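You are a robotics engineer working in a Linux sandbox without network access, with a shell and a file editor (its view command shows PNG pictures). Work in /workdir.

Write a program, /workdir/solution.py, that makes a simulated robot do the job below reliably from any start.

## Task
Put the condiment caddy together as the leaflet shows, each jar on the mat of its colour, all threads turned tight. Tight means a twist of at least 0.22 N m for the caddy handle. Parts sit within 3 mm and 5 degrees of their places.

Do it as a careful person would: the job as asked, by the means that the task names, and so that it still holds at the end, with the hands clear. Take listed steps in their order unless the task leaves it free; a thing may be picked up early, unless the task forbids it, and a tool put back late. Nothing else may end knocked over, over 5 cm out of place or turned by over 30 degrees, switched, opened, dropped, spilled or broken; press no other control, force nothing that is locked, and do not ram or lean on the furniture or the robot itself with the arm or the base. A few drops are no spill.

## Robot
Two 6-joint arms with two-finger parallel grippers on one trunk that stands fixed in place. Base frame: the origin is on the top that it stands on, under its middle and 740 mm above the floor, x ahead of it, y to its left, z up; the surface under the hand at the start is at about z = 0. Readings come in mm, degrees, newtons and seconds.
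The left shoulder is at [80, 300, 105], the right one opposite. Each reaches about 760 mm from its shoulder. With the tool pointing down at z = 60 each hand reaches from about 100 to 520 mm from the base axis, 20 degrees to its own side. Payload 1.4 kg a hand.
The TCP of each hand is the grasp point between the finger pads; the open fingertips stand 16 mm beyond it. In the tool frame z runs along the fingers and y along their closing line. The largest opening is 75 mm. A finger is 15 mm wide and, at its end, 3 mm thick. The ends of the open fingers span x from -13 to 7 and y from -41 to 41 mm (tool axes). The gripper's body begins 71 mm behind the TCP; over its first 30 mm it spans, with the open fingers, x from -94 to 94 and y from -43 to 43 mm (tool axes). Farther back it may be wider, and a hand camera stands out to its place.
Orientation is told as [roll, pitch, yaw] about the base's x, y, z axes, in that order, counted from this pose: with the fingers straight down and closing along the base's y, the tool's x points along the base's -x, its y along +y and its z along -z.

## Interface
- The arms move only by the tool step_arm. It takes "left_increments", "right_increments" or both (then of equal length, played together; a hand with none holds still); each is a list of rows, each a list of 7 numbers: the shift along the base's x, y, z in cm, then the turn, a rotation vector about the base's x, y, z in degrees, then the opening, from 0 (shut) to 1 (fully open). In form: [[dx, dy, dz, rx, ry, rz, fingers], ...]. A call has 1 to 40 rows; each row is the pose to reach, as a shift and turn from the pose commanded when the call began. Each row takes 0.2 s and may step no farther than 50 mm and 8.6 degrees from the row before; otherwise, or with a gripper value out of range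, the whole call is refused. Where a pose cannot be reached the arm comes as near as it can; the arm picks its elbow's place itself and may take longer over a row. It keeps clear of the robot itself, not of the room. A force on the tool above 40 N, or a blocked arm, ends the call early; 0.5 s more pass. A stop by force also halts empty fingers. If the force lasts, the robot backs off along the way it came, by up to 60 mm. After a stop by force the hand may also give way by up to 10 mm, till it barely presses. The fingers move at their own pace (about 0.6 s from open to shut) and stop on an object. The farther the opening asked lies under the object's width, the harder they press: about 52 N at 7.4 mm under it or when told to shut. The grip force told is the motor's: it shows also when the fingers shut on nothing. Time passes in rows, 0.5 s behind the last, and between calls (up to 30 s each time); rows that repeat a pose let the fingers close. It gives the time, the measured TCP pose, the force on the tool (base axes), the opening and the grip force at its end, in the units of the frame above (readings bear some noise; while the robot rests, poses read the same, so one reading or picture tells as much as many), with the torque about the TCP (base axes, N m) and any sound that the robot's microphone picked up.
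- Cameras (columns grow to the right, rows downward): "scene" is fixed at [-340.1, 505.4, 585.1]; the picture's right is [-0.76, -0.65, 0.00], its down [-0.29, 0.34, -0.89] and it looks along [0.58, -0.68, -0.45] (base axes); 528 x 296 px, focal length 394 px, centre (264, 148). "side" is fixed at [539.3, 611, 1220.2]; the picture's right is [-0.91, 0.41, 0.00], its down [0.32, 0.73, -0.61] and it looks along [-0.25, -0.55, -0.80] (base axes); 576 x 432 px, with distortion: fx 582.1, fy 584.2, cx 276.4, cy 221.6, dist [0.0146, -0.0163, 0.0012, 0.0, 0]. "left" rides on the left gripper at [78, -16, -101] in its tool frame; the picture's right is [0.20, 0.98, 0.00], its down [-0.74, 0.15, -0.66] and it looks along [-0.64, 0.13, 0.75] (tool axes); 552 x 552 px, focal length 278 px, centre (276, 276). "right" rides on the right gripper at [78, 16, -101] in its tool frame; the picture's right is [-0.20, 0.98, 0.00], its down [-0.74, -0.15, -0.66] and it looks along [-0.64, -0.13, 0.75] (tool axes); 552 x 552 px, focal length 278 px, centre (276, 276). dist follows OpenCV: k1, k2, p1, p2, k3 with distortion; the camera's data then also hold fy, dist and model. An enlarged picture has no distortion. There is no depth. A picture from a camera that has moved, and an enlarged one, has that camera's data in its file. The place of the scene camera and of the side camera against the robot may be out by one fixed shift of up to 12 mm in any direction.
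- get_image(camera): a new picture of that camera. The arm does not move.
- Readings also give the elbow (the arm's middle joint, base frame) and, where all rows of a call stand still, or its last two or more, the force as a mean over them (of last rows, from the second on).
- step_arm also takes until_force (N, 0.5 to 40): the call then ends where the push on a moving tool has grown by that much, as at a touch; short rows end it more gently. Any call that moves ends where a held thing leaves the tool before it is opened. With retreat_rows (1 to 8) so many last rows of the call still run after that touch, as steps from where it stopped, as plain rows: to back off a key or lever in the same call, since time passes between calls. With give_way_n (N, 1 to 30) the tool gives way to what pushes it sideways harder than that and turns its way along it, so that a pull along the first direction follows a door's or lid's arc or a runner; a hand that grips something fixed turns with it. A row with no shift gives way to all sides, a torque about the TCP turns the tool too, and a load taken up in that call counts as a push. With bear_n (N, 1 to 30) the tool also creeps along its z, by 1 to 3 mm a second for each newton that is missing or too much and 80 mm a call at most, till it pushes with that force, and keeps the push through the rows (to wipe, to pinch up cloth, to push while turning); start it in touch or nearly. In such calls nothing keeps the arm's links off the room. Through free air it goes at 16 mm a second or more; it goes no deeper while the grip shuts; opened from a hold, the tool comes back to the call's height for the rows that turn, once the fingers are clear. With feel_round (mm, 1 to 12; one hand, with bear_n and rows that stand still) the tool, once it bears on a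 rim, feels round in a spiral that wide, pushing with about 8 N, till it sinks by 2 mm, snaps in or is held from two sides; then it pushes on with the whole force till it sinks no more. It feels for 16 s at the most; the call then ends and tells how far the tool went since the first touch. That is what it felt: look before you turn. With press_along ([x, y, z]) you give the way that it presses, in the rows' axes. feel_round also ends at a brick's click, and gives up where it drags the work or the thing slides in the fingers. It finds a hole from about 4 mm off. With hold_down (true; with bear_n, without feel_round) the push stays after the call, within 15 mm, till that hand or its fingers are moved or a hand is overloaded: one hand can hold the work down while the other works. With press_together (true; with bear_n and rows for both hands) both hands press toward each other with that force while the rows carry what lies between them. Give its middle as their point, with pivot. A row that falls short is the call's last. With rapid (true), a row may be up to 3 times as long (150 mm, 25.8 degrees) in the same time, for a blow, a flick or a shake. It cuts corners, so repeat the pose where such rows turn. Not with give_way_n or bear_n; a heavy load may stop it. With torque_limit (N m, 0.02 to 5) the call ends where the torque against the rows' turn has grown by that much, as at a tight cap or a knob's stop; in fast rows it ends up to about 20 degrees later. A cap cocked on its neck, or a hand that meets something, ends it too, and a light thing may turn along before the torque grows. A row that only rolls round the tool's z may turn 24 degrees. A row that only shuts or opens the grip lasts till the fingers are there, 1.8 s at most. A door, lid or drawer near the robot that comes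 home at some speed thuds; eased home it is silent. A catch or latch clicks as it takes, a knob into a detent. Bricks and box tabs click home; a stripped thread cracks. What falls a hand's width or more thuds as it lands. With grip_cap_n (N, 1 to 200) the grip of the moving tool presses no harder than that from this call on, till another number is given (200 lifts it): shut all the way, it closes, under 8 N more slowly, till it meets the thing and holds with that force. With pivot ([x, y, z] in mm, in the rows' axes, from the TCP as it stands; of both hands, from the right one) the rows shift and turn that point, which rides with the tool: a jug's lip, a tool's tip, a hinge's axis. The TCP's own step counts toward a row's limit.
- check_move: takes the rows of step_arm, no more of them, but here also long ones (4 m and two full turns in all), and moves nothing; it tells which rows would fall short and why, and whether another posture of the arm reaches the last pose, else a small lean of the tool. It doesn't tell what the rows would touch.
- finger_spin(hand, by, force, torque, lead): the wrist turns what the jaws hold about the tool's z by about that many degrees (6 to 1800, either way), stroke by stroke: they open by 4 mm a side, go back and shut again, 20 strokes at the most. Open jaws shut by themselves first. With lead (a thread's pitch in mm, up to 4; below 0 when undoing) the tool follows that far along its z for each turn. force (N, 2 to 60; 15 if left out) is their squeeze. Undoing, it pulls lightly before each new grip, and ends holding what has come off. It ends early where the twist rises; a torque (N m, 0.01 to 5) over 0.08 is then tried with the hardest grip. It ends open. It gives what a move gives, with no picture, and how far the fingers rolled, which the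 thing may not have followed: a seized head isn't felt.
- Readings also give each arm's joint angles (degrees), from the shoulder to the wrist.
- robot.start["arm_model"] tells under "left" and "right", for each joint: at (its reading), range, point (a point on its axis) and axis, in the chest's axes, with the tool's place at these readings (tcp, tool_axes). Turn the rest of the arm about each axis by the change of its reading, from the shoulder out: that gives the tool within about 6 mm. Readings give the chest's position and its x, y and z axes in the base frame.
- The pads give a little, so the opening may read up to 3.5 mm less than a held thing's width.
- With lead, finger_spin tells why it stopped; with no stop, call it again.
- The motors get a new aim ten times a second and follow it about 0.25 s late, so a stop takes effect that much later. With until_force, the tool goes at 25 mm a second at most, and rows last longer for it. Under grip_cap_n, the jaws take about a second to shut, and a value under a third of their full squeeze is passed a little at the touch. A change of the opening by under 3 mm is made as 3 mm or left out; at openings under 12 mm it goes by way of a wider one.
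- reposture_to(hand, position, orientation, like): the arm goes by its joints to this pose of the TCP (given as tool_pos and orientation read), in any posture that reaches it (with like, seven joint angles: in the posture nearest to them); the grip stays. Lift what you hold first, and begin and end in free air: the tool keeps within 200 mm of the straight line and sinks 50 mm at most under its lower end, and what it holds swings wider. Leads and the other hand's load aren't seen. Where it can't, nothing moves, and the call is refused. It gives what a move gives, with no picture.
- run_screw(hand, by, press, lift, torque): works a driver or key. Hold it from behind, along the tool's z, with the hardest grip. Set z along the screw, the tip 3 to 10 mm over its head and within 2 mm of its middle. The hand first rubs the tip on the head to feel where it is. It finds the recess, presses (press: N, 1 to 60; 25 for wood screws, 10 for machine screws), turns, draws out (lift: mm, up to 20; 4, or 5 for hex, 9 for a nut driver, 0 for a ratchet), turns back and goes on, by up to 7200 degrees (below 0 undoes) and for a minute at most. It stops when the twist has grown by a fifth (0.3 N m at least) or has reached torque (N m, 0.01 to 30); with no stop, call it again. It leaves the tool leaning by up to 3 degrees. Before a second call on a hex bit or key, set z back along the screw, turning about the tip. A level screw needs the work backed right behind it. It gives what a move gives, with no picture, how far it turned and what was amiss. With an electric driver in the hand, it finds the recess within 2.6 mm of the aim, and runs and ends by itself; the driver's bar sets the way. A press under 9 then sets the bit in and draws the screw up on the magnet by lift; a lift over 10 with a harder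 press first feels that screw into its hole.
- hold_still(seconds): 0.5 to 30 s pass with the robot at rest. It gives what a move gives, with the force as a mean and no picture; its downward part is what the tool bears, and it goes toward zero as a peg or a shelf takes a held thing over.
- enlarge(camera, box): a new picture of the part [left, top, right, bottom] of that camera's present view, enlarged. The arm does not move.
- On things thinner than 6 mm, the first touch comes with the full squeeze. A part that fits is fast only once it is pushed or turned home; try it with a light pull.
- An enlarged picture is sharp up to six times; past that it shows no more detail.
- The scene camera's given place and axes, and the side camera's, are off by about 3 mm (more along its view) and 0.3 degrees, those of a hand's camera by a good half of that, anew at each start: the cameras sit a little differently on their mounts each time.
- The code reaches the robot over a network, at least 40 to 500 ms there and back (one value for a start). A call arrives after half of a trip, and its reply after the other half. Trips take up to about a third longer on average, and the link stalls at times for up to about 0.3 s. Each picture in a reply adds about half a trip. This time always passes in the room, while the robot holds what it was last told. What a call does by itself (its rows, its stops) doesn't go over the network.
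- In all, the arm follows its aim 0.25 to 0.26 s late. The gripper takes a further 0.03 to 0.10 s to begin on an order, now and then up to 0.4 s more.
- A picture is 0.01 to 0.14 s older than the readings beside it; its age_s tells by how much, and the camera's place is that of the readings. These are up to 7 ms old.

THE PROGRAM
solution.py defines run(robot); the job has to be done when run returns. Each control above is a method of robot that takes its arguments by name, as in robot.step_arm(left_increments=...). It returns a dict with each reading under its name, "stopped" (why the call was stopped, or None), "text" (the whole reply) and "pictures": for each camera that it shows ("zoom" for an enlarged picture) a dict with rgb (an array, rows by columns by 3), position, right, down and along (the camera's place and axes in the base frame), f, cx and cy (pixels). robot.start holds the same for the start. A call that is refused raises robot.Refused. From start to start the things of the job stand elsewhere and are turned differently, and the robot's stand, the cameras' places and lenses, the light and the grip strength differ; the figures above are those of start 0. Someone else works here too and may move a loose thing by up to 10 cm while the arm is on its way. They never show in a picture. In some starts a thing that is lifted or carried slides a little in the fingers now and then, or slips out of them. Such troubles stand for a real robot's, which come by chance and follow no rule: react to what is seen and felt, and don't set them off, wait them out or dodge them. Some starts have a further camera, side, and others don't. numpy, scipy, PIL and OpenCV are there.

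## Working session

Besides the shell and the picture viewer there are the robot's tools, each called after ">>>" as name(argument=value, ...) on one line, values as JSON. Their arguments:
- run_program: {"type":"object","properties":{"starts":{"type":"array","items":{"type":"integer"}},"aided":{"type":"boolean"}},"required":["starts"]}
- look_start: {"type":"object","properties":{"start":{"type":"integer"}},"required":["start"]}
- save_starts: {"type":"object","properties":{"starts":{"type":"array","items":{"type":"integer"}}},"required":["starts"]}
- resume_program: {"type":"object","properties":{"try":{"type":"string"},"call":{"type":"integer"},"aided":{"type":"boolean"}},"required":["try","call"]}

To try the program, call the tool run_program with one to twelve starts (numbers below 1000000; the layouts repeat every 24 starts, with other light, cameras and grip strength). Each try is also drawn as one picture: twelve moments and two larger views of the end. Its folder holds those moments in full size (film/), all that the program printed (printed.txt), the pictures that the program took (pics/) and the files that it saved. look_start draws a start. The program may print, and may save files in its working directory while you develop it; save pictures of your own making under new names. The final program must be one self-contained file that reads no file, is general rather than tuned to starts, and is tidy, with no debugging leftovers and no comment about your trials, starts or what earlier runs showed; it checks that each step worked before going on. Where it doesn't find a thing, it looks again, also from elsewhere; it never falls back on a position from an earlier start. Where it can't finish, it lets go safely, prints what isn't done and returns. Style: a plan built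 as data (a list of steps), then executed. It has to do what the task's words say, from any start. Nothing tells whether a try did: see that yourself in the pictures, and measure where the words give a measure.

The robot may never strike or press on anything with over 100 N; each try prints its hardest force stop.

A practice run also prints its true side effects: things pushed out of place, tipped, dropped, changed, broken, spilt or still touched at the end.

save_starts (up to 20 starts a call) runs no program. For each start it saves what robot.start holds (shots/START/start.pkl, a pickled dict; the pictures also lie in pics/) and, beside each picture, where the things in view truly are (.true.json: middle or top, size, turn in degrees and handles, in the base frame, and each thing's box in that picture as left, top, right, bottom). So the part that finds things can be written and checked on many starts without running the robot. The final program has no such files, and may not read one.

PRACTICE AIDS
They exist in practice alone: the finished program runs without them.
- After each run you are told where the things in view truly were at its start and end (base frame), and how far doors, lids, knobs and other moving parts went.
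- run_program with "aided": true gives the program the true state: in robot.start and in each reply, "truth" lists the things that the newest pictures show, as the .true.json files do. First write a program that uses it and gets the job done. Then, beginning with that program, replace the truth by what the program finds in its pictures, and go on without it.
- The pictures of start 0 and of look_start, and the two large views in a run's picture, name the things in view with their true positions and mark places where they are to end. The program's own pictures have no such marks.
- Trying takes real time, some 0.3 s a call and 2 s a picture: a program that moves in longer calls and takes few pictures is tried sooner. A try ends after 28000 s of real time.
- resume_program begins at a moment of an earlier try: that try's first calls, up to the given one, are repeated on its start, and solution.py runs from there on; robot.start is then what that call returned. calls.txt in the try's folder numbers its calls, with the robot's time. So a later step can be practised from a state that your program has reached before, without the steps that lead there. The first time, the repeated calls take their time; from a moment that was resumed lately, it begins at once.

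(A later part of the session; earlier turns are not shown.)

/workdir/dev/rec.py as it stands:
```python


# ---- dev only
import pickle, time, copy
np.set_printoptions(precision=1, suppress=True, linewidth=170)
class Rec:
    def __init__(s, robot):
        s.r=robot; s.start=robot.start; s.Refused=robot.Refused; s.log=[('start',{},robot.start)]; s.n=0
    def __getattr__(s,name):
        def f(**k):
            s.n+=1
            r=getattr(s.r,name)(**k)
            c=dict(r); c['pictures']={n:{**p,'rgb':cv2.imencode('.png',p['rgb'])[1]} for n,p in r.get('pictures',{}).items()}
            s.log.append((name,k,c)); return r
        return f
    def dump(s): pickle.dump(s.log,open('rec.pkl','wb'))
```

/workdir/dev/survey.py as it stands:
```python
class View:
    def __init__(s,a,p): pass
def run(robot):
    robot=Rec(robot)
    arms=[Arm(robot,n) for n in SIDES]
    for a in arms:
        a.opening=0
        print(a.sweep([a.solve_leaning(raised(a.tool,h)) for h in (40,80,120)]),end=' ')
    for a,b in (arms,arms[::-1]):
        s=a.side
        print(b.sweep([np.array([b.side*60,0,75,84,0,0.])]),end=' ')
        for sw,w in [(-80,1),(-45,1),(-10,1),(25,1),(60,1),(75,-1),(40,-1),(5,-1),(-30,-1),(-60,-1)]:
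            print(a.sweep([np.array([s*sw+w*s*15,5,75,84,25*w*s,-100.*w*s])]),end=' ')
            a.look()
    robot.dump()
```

>>> run_program(starts=[0,3,7,8])

```text
start 0: the program ran to its end; ended at 74 s after 44 calls; force stops 0; side effects: none; picture: runs/011_start0/film.png
truly, at the start (base frame, mm): caddy base middle [318.0, -266.0, 42.0], turned 1.0 degrees; ring plate middle [491.0, 63.0, 12.0], turned -71.0 degrees; brass pillar middle [187.0, -257.0, 22.0], turned -134.0 degrees; condiment spoon middle [404.0, -420.0, 69.0], turned -90.0 degrees; chilli flake jar middle [110.0, -533.0, 35.0], turned 102.0 degrees; jar lid middle [369.0, -741.0, 15.0], turned 48.0 degrees; brass pillar middle [241.0, -418.0, 22.0], turned 95.0 degrees; condiment spoon middle [404.0, -462.0, 69.0], turned -90.0 degrees; sugar jar middle [168.0, 82.0, 35.0], turned -160.0 degrees; jar lid middle [207.0, 249.0, 15.0], turned 147.0 degrees; brass pillar middle [313.0, -404.0, 22.0], turned -60.0 degrees; condiment spoon middle [404.0, -504.0, 69.0], turned -90.0 degrees; fish sauce jar middle [257.0, -71.0, 35.0], turned -120.0 degrees; jar lid middle [269.0, 87.0, 15.0], turned -106.0 degrees; brass pillar middle [381.0, -667.0, 22.0], turned 85.0 degrees; condiment spoon middle [404.0, -546.0, 69.0], turned -90.0 degrees
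truly, at the end (base frame, mm): caddy base middle [318.0, -266.0, 42.0], turned 1.0 degrees; ring plate middle [491.0, 63.0, 12.0], turned -71.0 degrees; brass pillar middle [187.0, -257.0, 22.0], turned -134.0 degrees; condiment spoon middle [404.0, -420.0, 69.0], turned -90.0 degrees; chilli flake jar middle [110.0, -533.0, 35.0], turned 102.0 degrees; jar lid middle [369.0, -741.0, 15.0], turned 48.0 degrees; brass pillar middle [241.0, -418.0, 22.0], turned 95.0 degrees; condiment spoon middle [404.0, -462.0, 69.0], turned -90.0 degrees; sugar jar middle [168.0, 82.0, 35.0], turned -160.0 degrees; jar lid middle [207.0, 249.0, 15.0], turned 147.0 degrees; brass pillar middle [313.0, -404.0, 22.0], turned -60.0 degrees; condiment spoon middle [404.0, -504.0, 69.0], turned -90.0 degrees; fish sauce jar middle [257.0, -71.0, 35.0], turned -120.0 degrees; jar lid middle [269.0, 87.0, 15.0], turned -106.0 degrees; brass pillar middle [381.0, -667.0, 22.0], turned 85.0 degrees; condiment spoon middle [404.0, -546.0, 69.0], turned -90.0 degrees
None None None None None None None None None None None None None None None None None None None None None None None None

start 3: the program ran to its end; ended at 87 s after 44 calls; force stops 0; side effects: none; picture: runs/011_start3/film.png
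truly, at the start (base frame, mm): caddy base middle [221.0, 4.0, 42.0], turned 79.0 degrees; ring plate middle [483.0, 298.0, 12.0], turned -124.0 degrees; brass pillar middle [366.0, -30.0, 22.0], turned -130.0 degrees; condiment spoon middle [404.0, -220.0, 69.0], turned -90.0 degrees; chilli flake jar middle [431.0, -85.0, 35.0], turned -60.0 degrees; jar lid middle [393.0, -494.0, 15.0], turned 39.0 degrees; brass pillar middle [462.0, -11.0, 22.0], turned -177.0 degrees; condiment spoon middle [404.0, -262.0, 69.0], turned -90.0 degrees; sugar jar middle [294.0, 313.0, 35.0], turned -125.0 degrees; jar lid middle [393.0, 80.0, 15.0], turned 106.0 degrees; brass pillar middle [448.0, -398.0, 22.0], turned 173.0 degrees; condiment spoon middle [404.0, -304.0, 69.0], turned -90.0 degrees; fish sauce jar middle [179.0, 227.0, 35.0], turned -143.0 degrees; jar lid middle [235.0, 405.0, 15.0], turned -52.0 degrees; brass pillar middle [306.0, -451.0, 22.0], turned 180.0 degrees; condiment spoon middle [404.0, -346.0, 69.0], turned -90.0 degrees
truly, at the end (base frame, mm): caddy base middle [221.0, 4.0, 42.0], turned 79.0 degrees; ring plate middle [483.0, 298.0, 12.0], turned -124.0 degrees; brass pillar middle [366.0, -30.0, 22.0], turned -130.0 degrees; condiment spoon middle [404.0, -220.0, 69.0], turned -90.0 degrees; chilli flake jar middle [431.0, -85.0, 35.0], turned -60.0 degrees; jar lid middle [393.0, -494.0, 15.0], turned 39.0 degrees; brass pillar middle [462.0, -11.0, 22.0], turned -177.0 degrees; condiment spoon middle [404.0, -262.0, 69.0], turned -90.0 degrees; sugar jar middle [294.0, 313.0, 35.0], turned -125.0 degrees; jar lid middle [393.0, 80.0, 15.0], turned 106.0 degrees; brass pillar middle [448.0, -398.0, 22.0], turned 173.0 degrees; condiment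 spoon middle [404.0, -304.0, 69.0], turned -90.0 degrees; fish sauce jar middle [179.0, 227.0, 35.0], turned -143.0 degrees; jar lid middle [235.0, 405.0, 15.0], turned -52.0 degrees; brass pillar middle [306.0, -451.0, 22.0], turned 180.0 degrees; condiment spoon middle [404.0, -346.0, 69.0], turned -90.0 degrees
None None None None None None None None None None None None None None None None None None None None None None None None

start 7: the program ran to its end; ended at 73 s after 44 calls; force stops 0; side effects: none; picture: runs/011_start7/film.png
truly, at the start (base frame, mm): caddy base middle [294.0, -223.0, 42.0], turned -85.0 degrees; ring plate middle [503.0, 41.0, 12.0], turned 83.0 degrees; brass pillar middle [419.0, -674.0, 22.0], turned 94.0 degrees; condiment spoon middle [404.0, -420.0, 69.0], turned -90.0 degrees; chilli flake jar middle [184.0, -624.0, 35.0], turned -105.0 degrees; jar lid middle [489.0, -594.0, 15.0], turned 62.0 degrees; brass pillar middle [193.0, -411.0, 22.0], turned 161.0 degrees; condiment spoon middle [404.0, -462.0, 69.0], turned -90.0 degrees; sugar jar middle [455.0, -199.0, 35.0], turned 58.0 degrees; jar lid middle [346.0, 178.0, 15.0], turned 170.0 degrees; brass pillar middle [451.0, -495.0, 22.0], turned 167.0 degrees; condiment spoon middle [404.0, -504.0, 69.0], turned -90.0 degrees; fish sauce jar middle [338.0, 8.0, 35.0], turned -16.0 degrees; jar lid middle [112.0, -95.0, 15.0], turned -75.0 degrees; brass pillar middle [264.0, -663.0, 22.0], turned -86.0 degrees; condiment spoon middle [404.0, -546.0, 69.0], turned -90.0 degrees
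truly, at the end (base frame, mm): caddy base middle [294.0, -223.0, 42.0], turned -85.0 degrees; ring plate middle [503.0, 41.0, 12.0], turned 83.0 degrees; brass pillar middle [419.0, -674.0, 22.0], turned 94.0 degrees; condiment spoon middle [404.0, -420.0, 69.0], turned -90.0 degrees; chilli flake jar middle [184.0, -624.0, 35.0], turned -105.0 degrees; jar lid middle [489.0, -594.0, 15.0], turned 62.0 degrees; brass pillar middle [193.0, -411.0, 22.0], turned 161.0 degrees; condiment spoon middle [404.0, -462.0, 69.0], turned -90.0 degrees; sugar jar middle [455.0, -199.0, 35.0], turned 58.0 degrees; jar lid middle [346.0, 178.0, 15.0], turned 170.0 degrees; brass pillar middle [451.0, -495.0, 22.0], turned 167.0 degrees; condiment spoon middle [404.0, -504.0, 69.0], turned -90.0 degrees; fish sauce jar middle [338.0, 8.0, 35.0], turned -16.0 degrees; jar lid middle [112.0, -95.0, 15.0], turned -75.0 degrees; brass pillar middle [264.0, -663.0, 22.0], turned -86.0 degrees; condiment spoon middle [404.0, -546.0, 69.0], turned -90.0 degrees
None None None None None None None None None None None None None None None None None None None None None None None None

start 8: the program ran to its end; ended at 87 s after 44 calls; force stops 0; side effects: none; picture: runs/011_start8/film.png
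truly, at the start (base frame, mm): caddy base middle [315.0, -115.0, 42.0], turned -2.0 degrees; ring plate middle [315.0, 133.0, 12.0], turned 73.0 degrees; brass pillar middle [488.0, -251.0, 22.0], turned 76.0 degrees; condiment spoon middle [396.0, -265.0, 69.0], turned -87.0 degrees; chilli flake jar middle [234.0, -269.0, 35.0], turned 18.0 degrees; jar lid middle [186.0, -631.0, 15.0], turned 100.0 degrees; brass pillar middle [302.0, -418.0, 9.0], turned 92.0 degrees; condiment spoon middle [399.0, -307.0, 69.0], turned -87.0 degrees; sugar jar middle [106.0, 3.0, 35.0], turned 92.0 degrees; jar lid middle [307.0, 402.0, 15.0], turned -152.0 degrees; brass pillar middle [224.0, -465.0, 22.0], turned 52.0 degrees; condiment spoon middle [401.0, -349.0, 69.0], turned -87.0 degrees; fish sauce jar middle [48.0, 117.0, 35.0], turned -110.0 degrees; jar lid middle [224.0, 327.0, 15.0], turned -16.0 degrees; brass pillar middle [492.0, -495.0, 22.0], turned 151.0 degrees; condiment spoon middle [403.0, -391.0, 69.0], turned -87.0 degrees
truly, at the end (base frame, mm): caddy base middle [315.0, -115.0, 42.0], turned -2.0 degrees; ring plate middle [315.0, 133.0, 12.0], turned 73.0 degrees; brass pillar middle [488.0, -251.0, 22.0], turned 76.0 degrees; condiment spoon middle [396.0, -265.0, 69.0], turned -87.0 degrees; chilli flake jar middle [234.0, -269.0, 35.0], turned 18.0 degrees; jar lid middle [186.0, -631.0, 15.0], turned 100.0 degrees; brass pillar middle [302.0, -418.0, 9.0], turned 92.0 degrees; condiment spoon middle [399.0, -307.0, 69.0], turned -87.0 degrees; sugar jar middle [106.0, 3.0, 35.0], turned 92.0 degrees; jar lid middle [307.0, 402.0, 15.0], turned -152.0 degrees; brass pillar middle [224.0, -465.0, 22.0], turned 52.0 degrees; condiment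 spoon middle [401.0, -349.0, 69.0], turned -87.0 degrees; fish sauce jar middle [48.0, 117.0, 35.0], turned -110.0 degrees; jar lid middle [224.0, 327.0, 15.0], turned -16.0 degrees; brass pillar middle [492.0, -495.0, 22.0], turned 151.0 degrees; condiment spoon middle [403.0, -391.0, 69.0], turned -87.0 degrees
None None None None None None None None None None None None None None None None None None None None None None None None
```

```bash
df -h /workdir | tail -1; du -sh /workdir/runs/011_start0
```

```text
/dev/vda        252G  1.8G   80G   3% /
26M	/workdir/runs/011_start0
```

```bash
cd /workdir
python3 -c "
import json
for i in range(12):
  for t in json.load(open(f'shots/{i}/pics/000_side.true.json'))['things']:
    if t['tilt'] or t['foot_top_z'][0] not in (0,8): print(i,t)
"
cat > lib/replay.py <<'E'
import pickle,glob,cv2,numpy as np
def load(run):
    L=pickle.load(open(f'/workdir/runs/{run}/rec.pkl','rb'))
    for n,k,r in L[1:]:
        for p in r['pictures'].values(): p['rgb']=cv2.imdecode(p['rgb'],1)
    return L
def grid(ims,n,size=None):
    ims=[cv2.resize(i,size,interpolation=cv2.INTER_AREA) if size else i for i in ims]
    ims=ims+[ims[0]*0]*(-len(ims)%n)
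    return np.vstack([np.hstack(ims[i:i+n]) for i in range(0,len(ims),n)])
def save(im,name='m1'): cv2.imwrite(f'/workdir/pics/{name}.png',np.ascontiguousarray(im[:,:,::-1]))
E
python3 -c "
import sys; sys.path.insert(0,'lib')
from replay import *
ims=[]
for run,idx in (('011_start8',(0,2,11,12)),('011_start7',(1,11,12,13)),('011_start3',(1,12,16,17))):
    P=[list(r['pictures'].values())[0]['rgb'] for n,k,r in load(run) if n=='get_image']
    ims+=[P[i][:430] for i in idx]
save(grid(ims,4,(460,358)))
"
```

```text
8 {'name': 'brass pillar', 'centre': [302.0, -418.0, 9.0], 'size': [18.0, 18.0, 44.0], 'yaw': 92.0, 'tilt': 90, 'foot_top_z': [-2.0, 20.0], 'box': [279, 121, 294, 130]}
```

View /workdir/pics/m1.png

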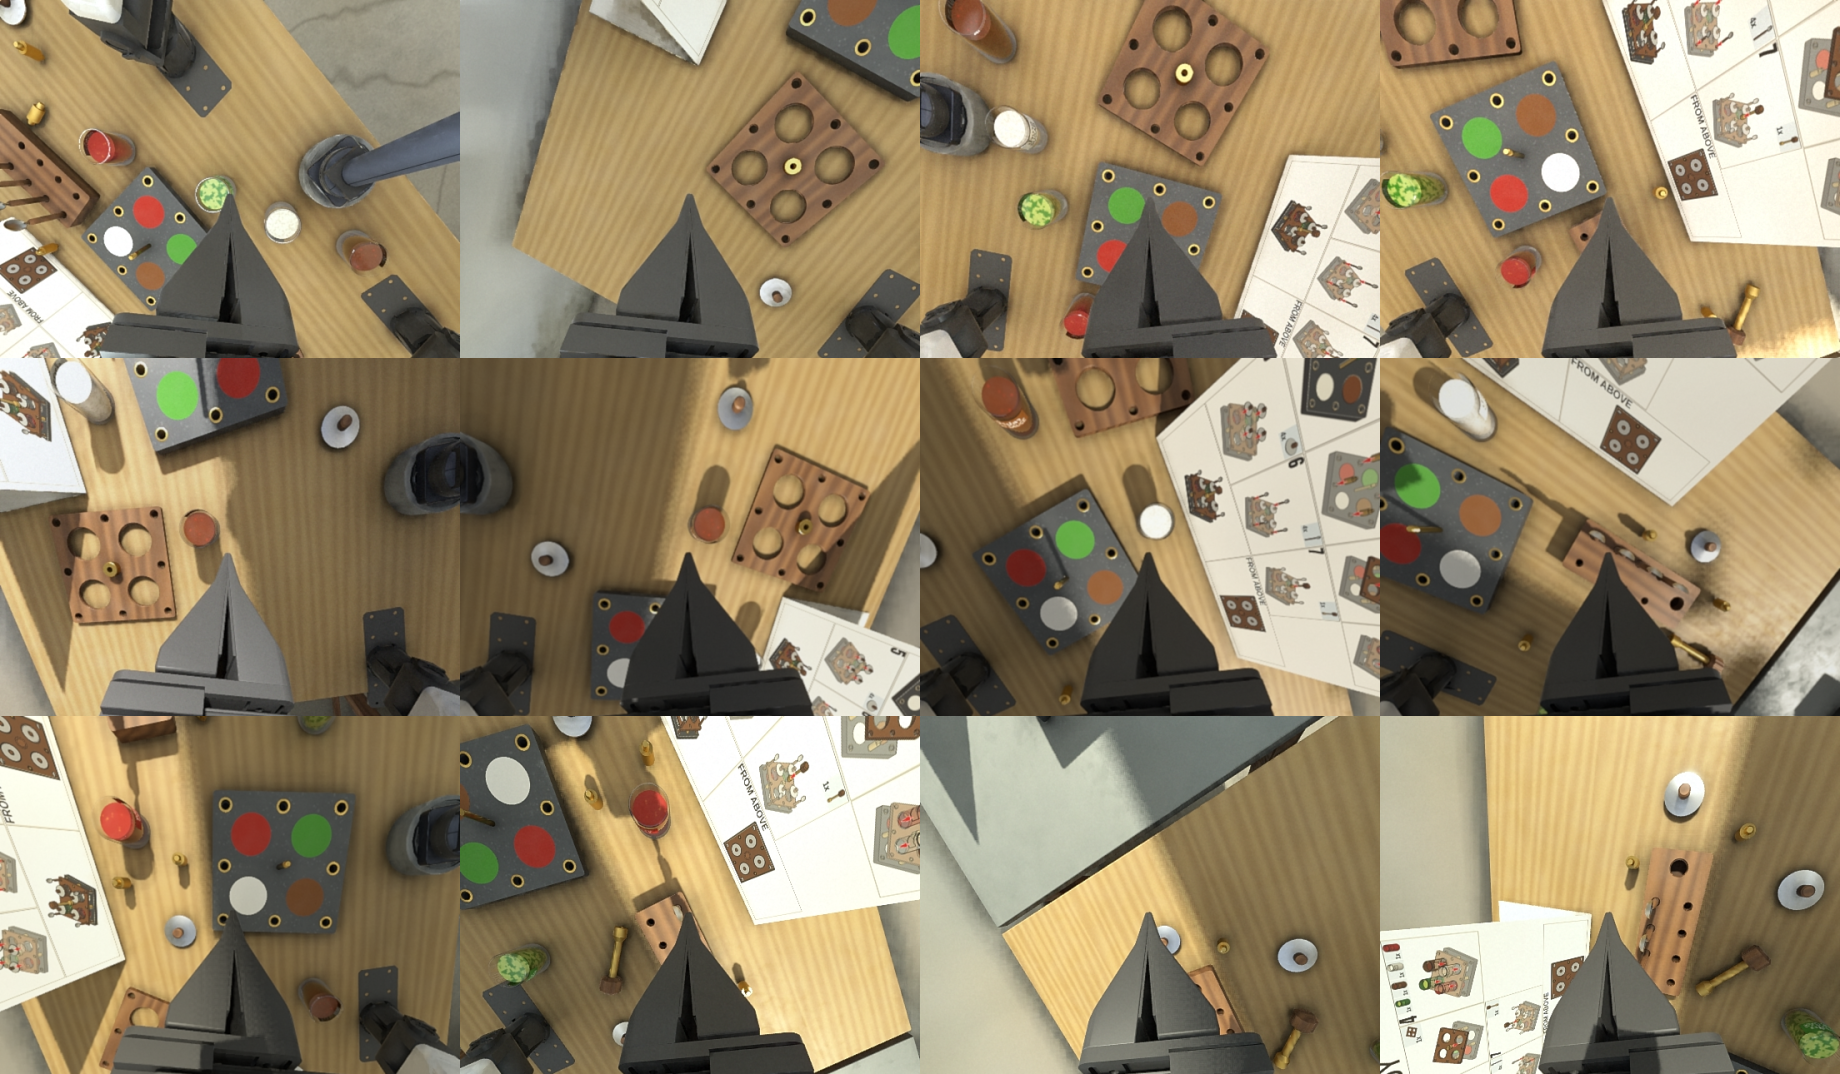

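```bash
cd /workdir; cat > /tmp/t.py <<'E'
import sys; sys.path.insert(0,'/workdir/lib')
from replay import *
ims=[]
for run,idx in (('011_start8',(0,12)),('011_start7',(1,13,14)),('011_start3',(1,12,16,17))):
    P=[list(r['pictures'].values())[0]['rgb'] for n,k,r in load(run) if n=='get_image']
    for i in idx:
        L=np.log(cv2.GaussianBlur(P[i][:430].astype(np.float32),(0,0),0.8)+4)
        a=L[...,0]-L[...,1]; b=L[...,1]-L[...,2]
        m=(a>0.05)&(a<0.35)&(b>0.25)&(b<0.8); a0,b0=np.median(a[m]),np.median(b[m]); print(run,i,a0.round(2),b0.round(2),np.percentile(a[m],[10,90]).round(2),np.percentile(b[m],[10,90]).round(2))
        ims.append(np.clip(np.dstack([128+(a-a0)*400,128+(b-b0)*200,128+0*a]),0,255).astype(np.uint8))
save(grid(ims,3))
E
python3 /tmp/t.py
```

```text
011_start8 0 0.16 0.39 [0.14 0.2 ] [0.33 0.42]
011_start8 12 0.19 0.39 [0.17 0.28] [0.32 0.42]
011_start7 1 0.17 0.36 [0.13 0.23] [0.31 0.38]
011_start7 13 0.18 0.38 [0.15 0.2 ] [0.29 0.43]
011_start7 14 0.18 0.37 [0.12 0.28] [0.32 0.41]
011_start3 1 0.17 0.4 [0.15 0.2 ] [0.37 0.45]
011_start3 12 0.15 0.38 [0.12 0.19] [0.33 0.44]
011_start3 16 0.15 0.38 [0.14 0.17] [0.36 0.43]
011_start3 17 0.15 0.38 [0.13 0.21] [0.35 0.43]
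```

View /workdir/pics/m1.png

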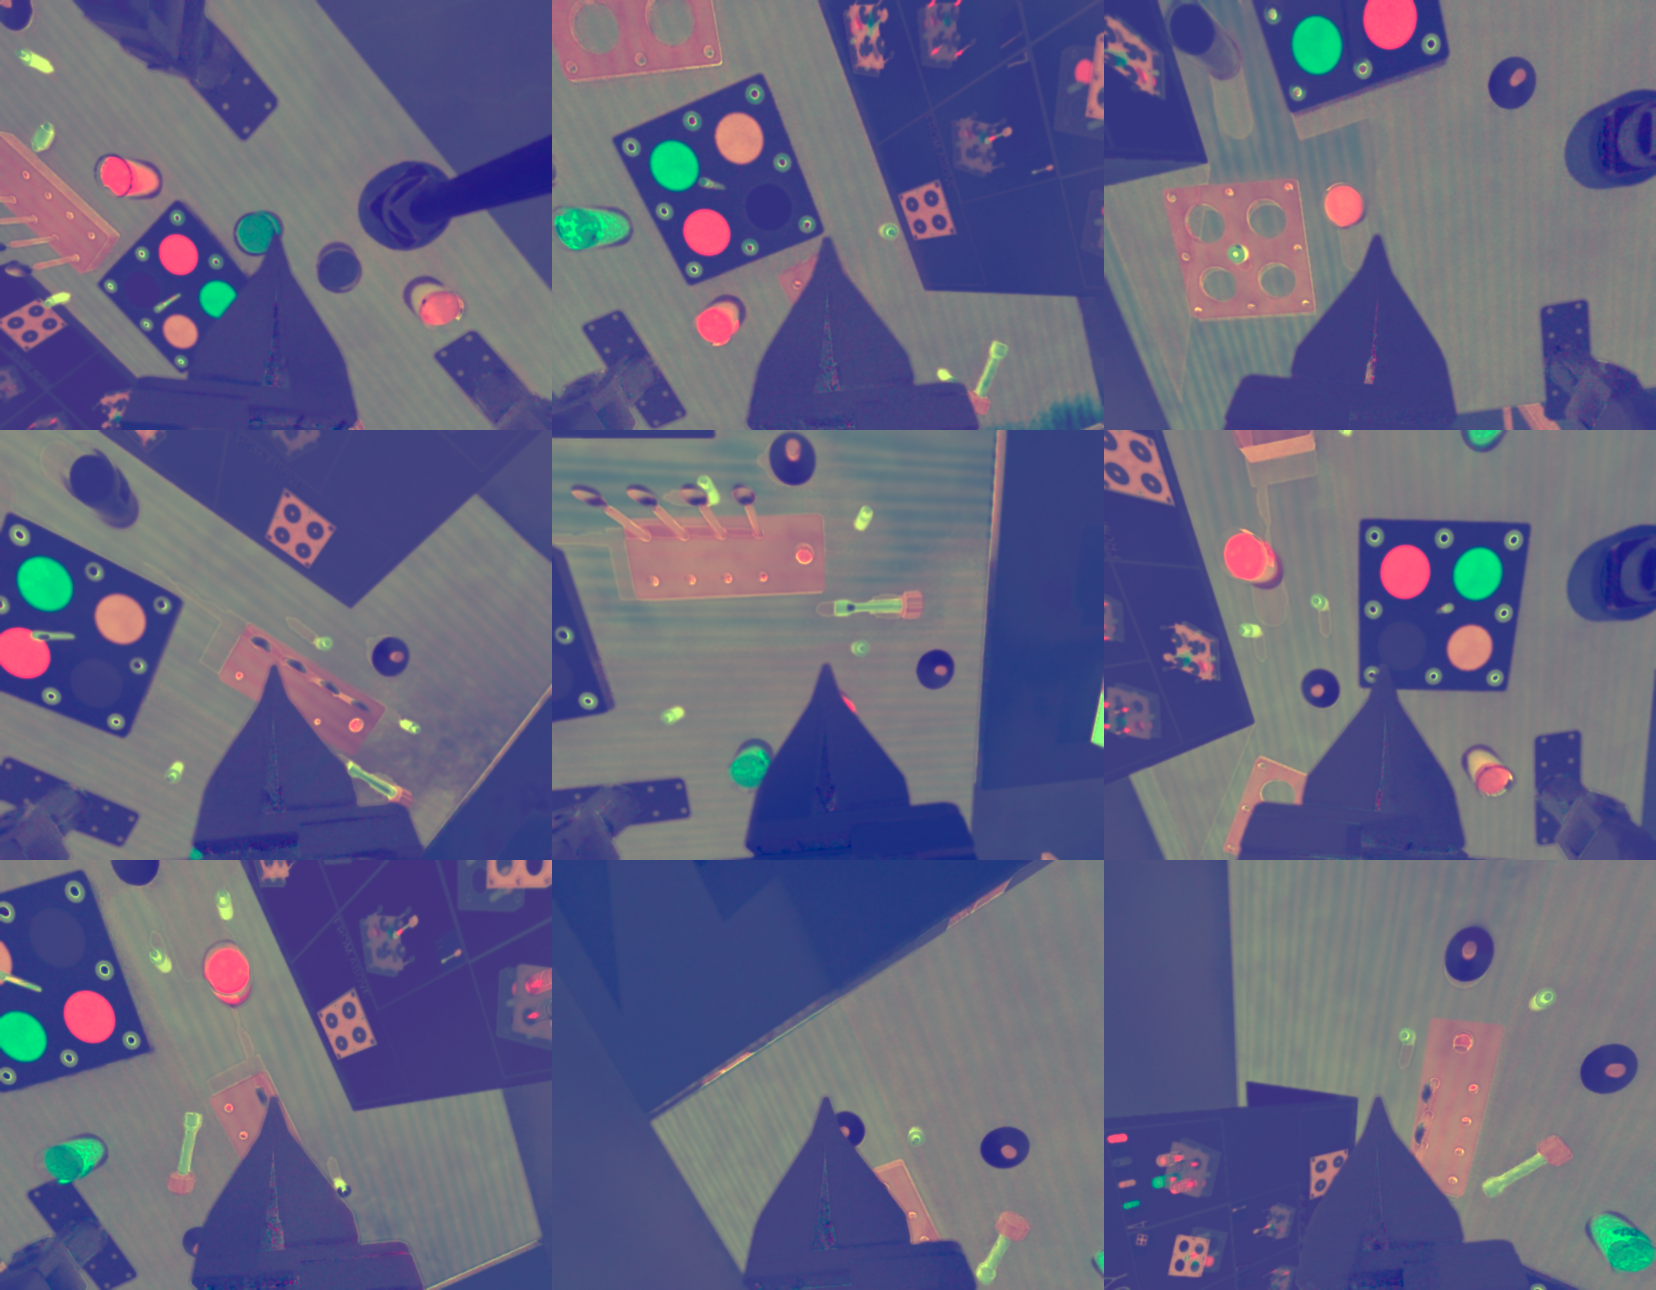

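```bash
cd /workdir && ls -la . src dev lib runs | head -120 && cat build.sh
```

```text
.:
total 80
drwxr-xr-x 10 agent agent  4096 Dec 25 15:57 .
drwxr-xr-x 22 root  root   4096 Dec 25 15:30 ..
drwxr-xr-x  2 agent agent  4096 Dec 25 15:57 __pycache__
-rwxr-xr-x  1 agent agent   148 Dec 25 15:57 build.sh
-rw-r--r--  1 agent agent   910 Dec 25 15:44 cal1.py
-rw-r--r--  1 agent agent   784 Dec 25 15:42 cal2.py
-rw-r--r--  1 agent agent  1877 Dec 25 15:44 cal3.py
drwxr-xr-x  2 agent agent  4096 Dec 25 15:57 dev
-rw-r--r--  1 agent agent  1021 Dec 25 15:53 exp.py
drwxr-xr-x  2 agent agent  4096 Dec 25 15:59 lib
drwxr-xr-x  2 agent agent  4096 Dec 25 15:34 pics
drwxr-xr-x 18 agent agent  4096 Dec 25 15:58 runs
drwxr-xr-x 14 agent agent  4096 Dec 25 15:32 shots
-rw-r--r--  1 agent agent 11628 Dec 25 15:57 solution.py
drwxr-xr-x  2 agent agent  4096 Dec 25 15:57 src
drwxr-xr-x  3 agent agent  4096 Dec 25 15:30 start0
-rw-r--r--  1 agent agent   715 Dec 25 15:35 tr.py

dev:
total 16
drwxr-xr-x  2 agent agent 4096 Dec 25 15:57 .
drwxr-xr-x 10 agent agent 4096 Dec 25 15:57 ..
-rw-r--r--  1 agent agent  603 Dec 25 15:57 rec.py
-rw-r--r--  1 agent agent  593 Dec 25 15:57 survey.py

lib:
total 28
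drwxr-xr-x  2 agent agent 4096 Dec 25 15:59 .
drwxr-xr-x 10 agent agent 4096 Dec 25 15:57 ..
-rw-r--r--  1 agent agent 2174 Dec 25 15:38 kin.py
-rw-r--r--  1 agent agent 1541 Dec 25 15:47 meas.py
-rw-r--r--  1 agent agent 1282 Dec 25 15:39 mv.py
-rw-r--r--  1 agent agent  548 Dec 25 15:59 replay.py
-rw-r--r--  1 agent agent 3700 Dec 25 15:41 vis0.py

runs:
total 72
drwxr-xr-x 18 agent agent 4096 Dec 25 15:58 .
drwxr-xr-x 10 agent agent 4096 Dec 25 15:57 ..
drwxr-xr-x  3 agent agent 4096 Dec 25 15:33 002_start1
drwxr-xr-x  4 agent agent 4096 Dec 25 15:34 003_start0
drwxr-xr-x  4 agent agent 4096 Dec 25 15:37 004_start0
drwxr-xr-x  4 agent agent 4096 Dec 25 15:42 005_start0
drwxr-xr-x  4 agent agent 4096 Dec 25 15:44 006_start1
drwxr-xr-x  4 agent agent 4096 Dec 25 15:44 006_start2
drwxr-xr-x  4 agent agent 4096 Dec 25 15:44 006_start4
drwxr-xr-x  4 agent agent 4096 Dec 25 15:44 006_start6
drwxr-xr-x  4 agent agent 4096 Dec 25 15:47 007_start0
drwxr-xr-x  4 agent agent 4096 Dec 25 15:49 008_start0
drwxr-xr-x  4 agent agent 4096 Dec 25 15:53 009_start7
drwxr-xr-x  4 agent agent 4096 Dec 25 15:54 010_start7
drwxr-xr-x  4 agent agent 4096 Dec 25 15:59 011_start0
drwxr-xr-x  4 agent agent 4096 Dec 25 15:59 011_start3
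drwxr-xr-x  4 agent agent 4096 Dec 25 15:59 011_start7
drwxr-xr-x  4 agent agent 4096 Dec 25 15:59 011_start8

src:
total 24
drwxr-xr-x  2 agent agent 4096 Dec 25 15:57 .
drwxr-xr-x 10 agent agent 4096 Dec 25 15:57 ..
-rw-r--r--  1 agent agent 5435 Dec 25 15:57 a_geometry.py
-rw-r--r--  1 agent agent 4997 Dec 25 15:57 c_arm.py
#!/bin/bash
cd /workdir; cat src/*.py > solution.py; if [ -n "$1" ]; then cat dev/rec.py "$@" >> solution.py; fi; python3 -m py_compile solution.py
```

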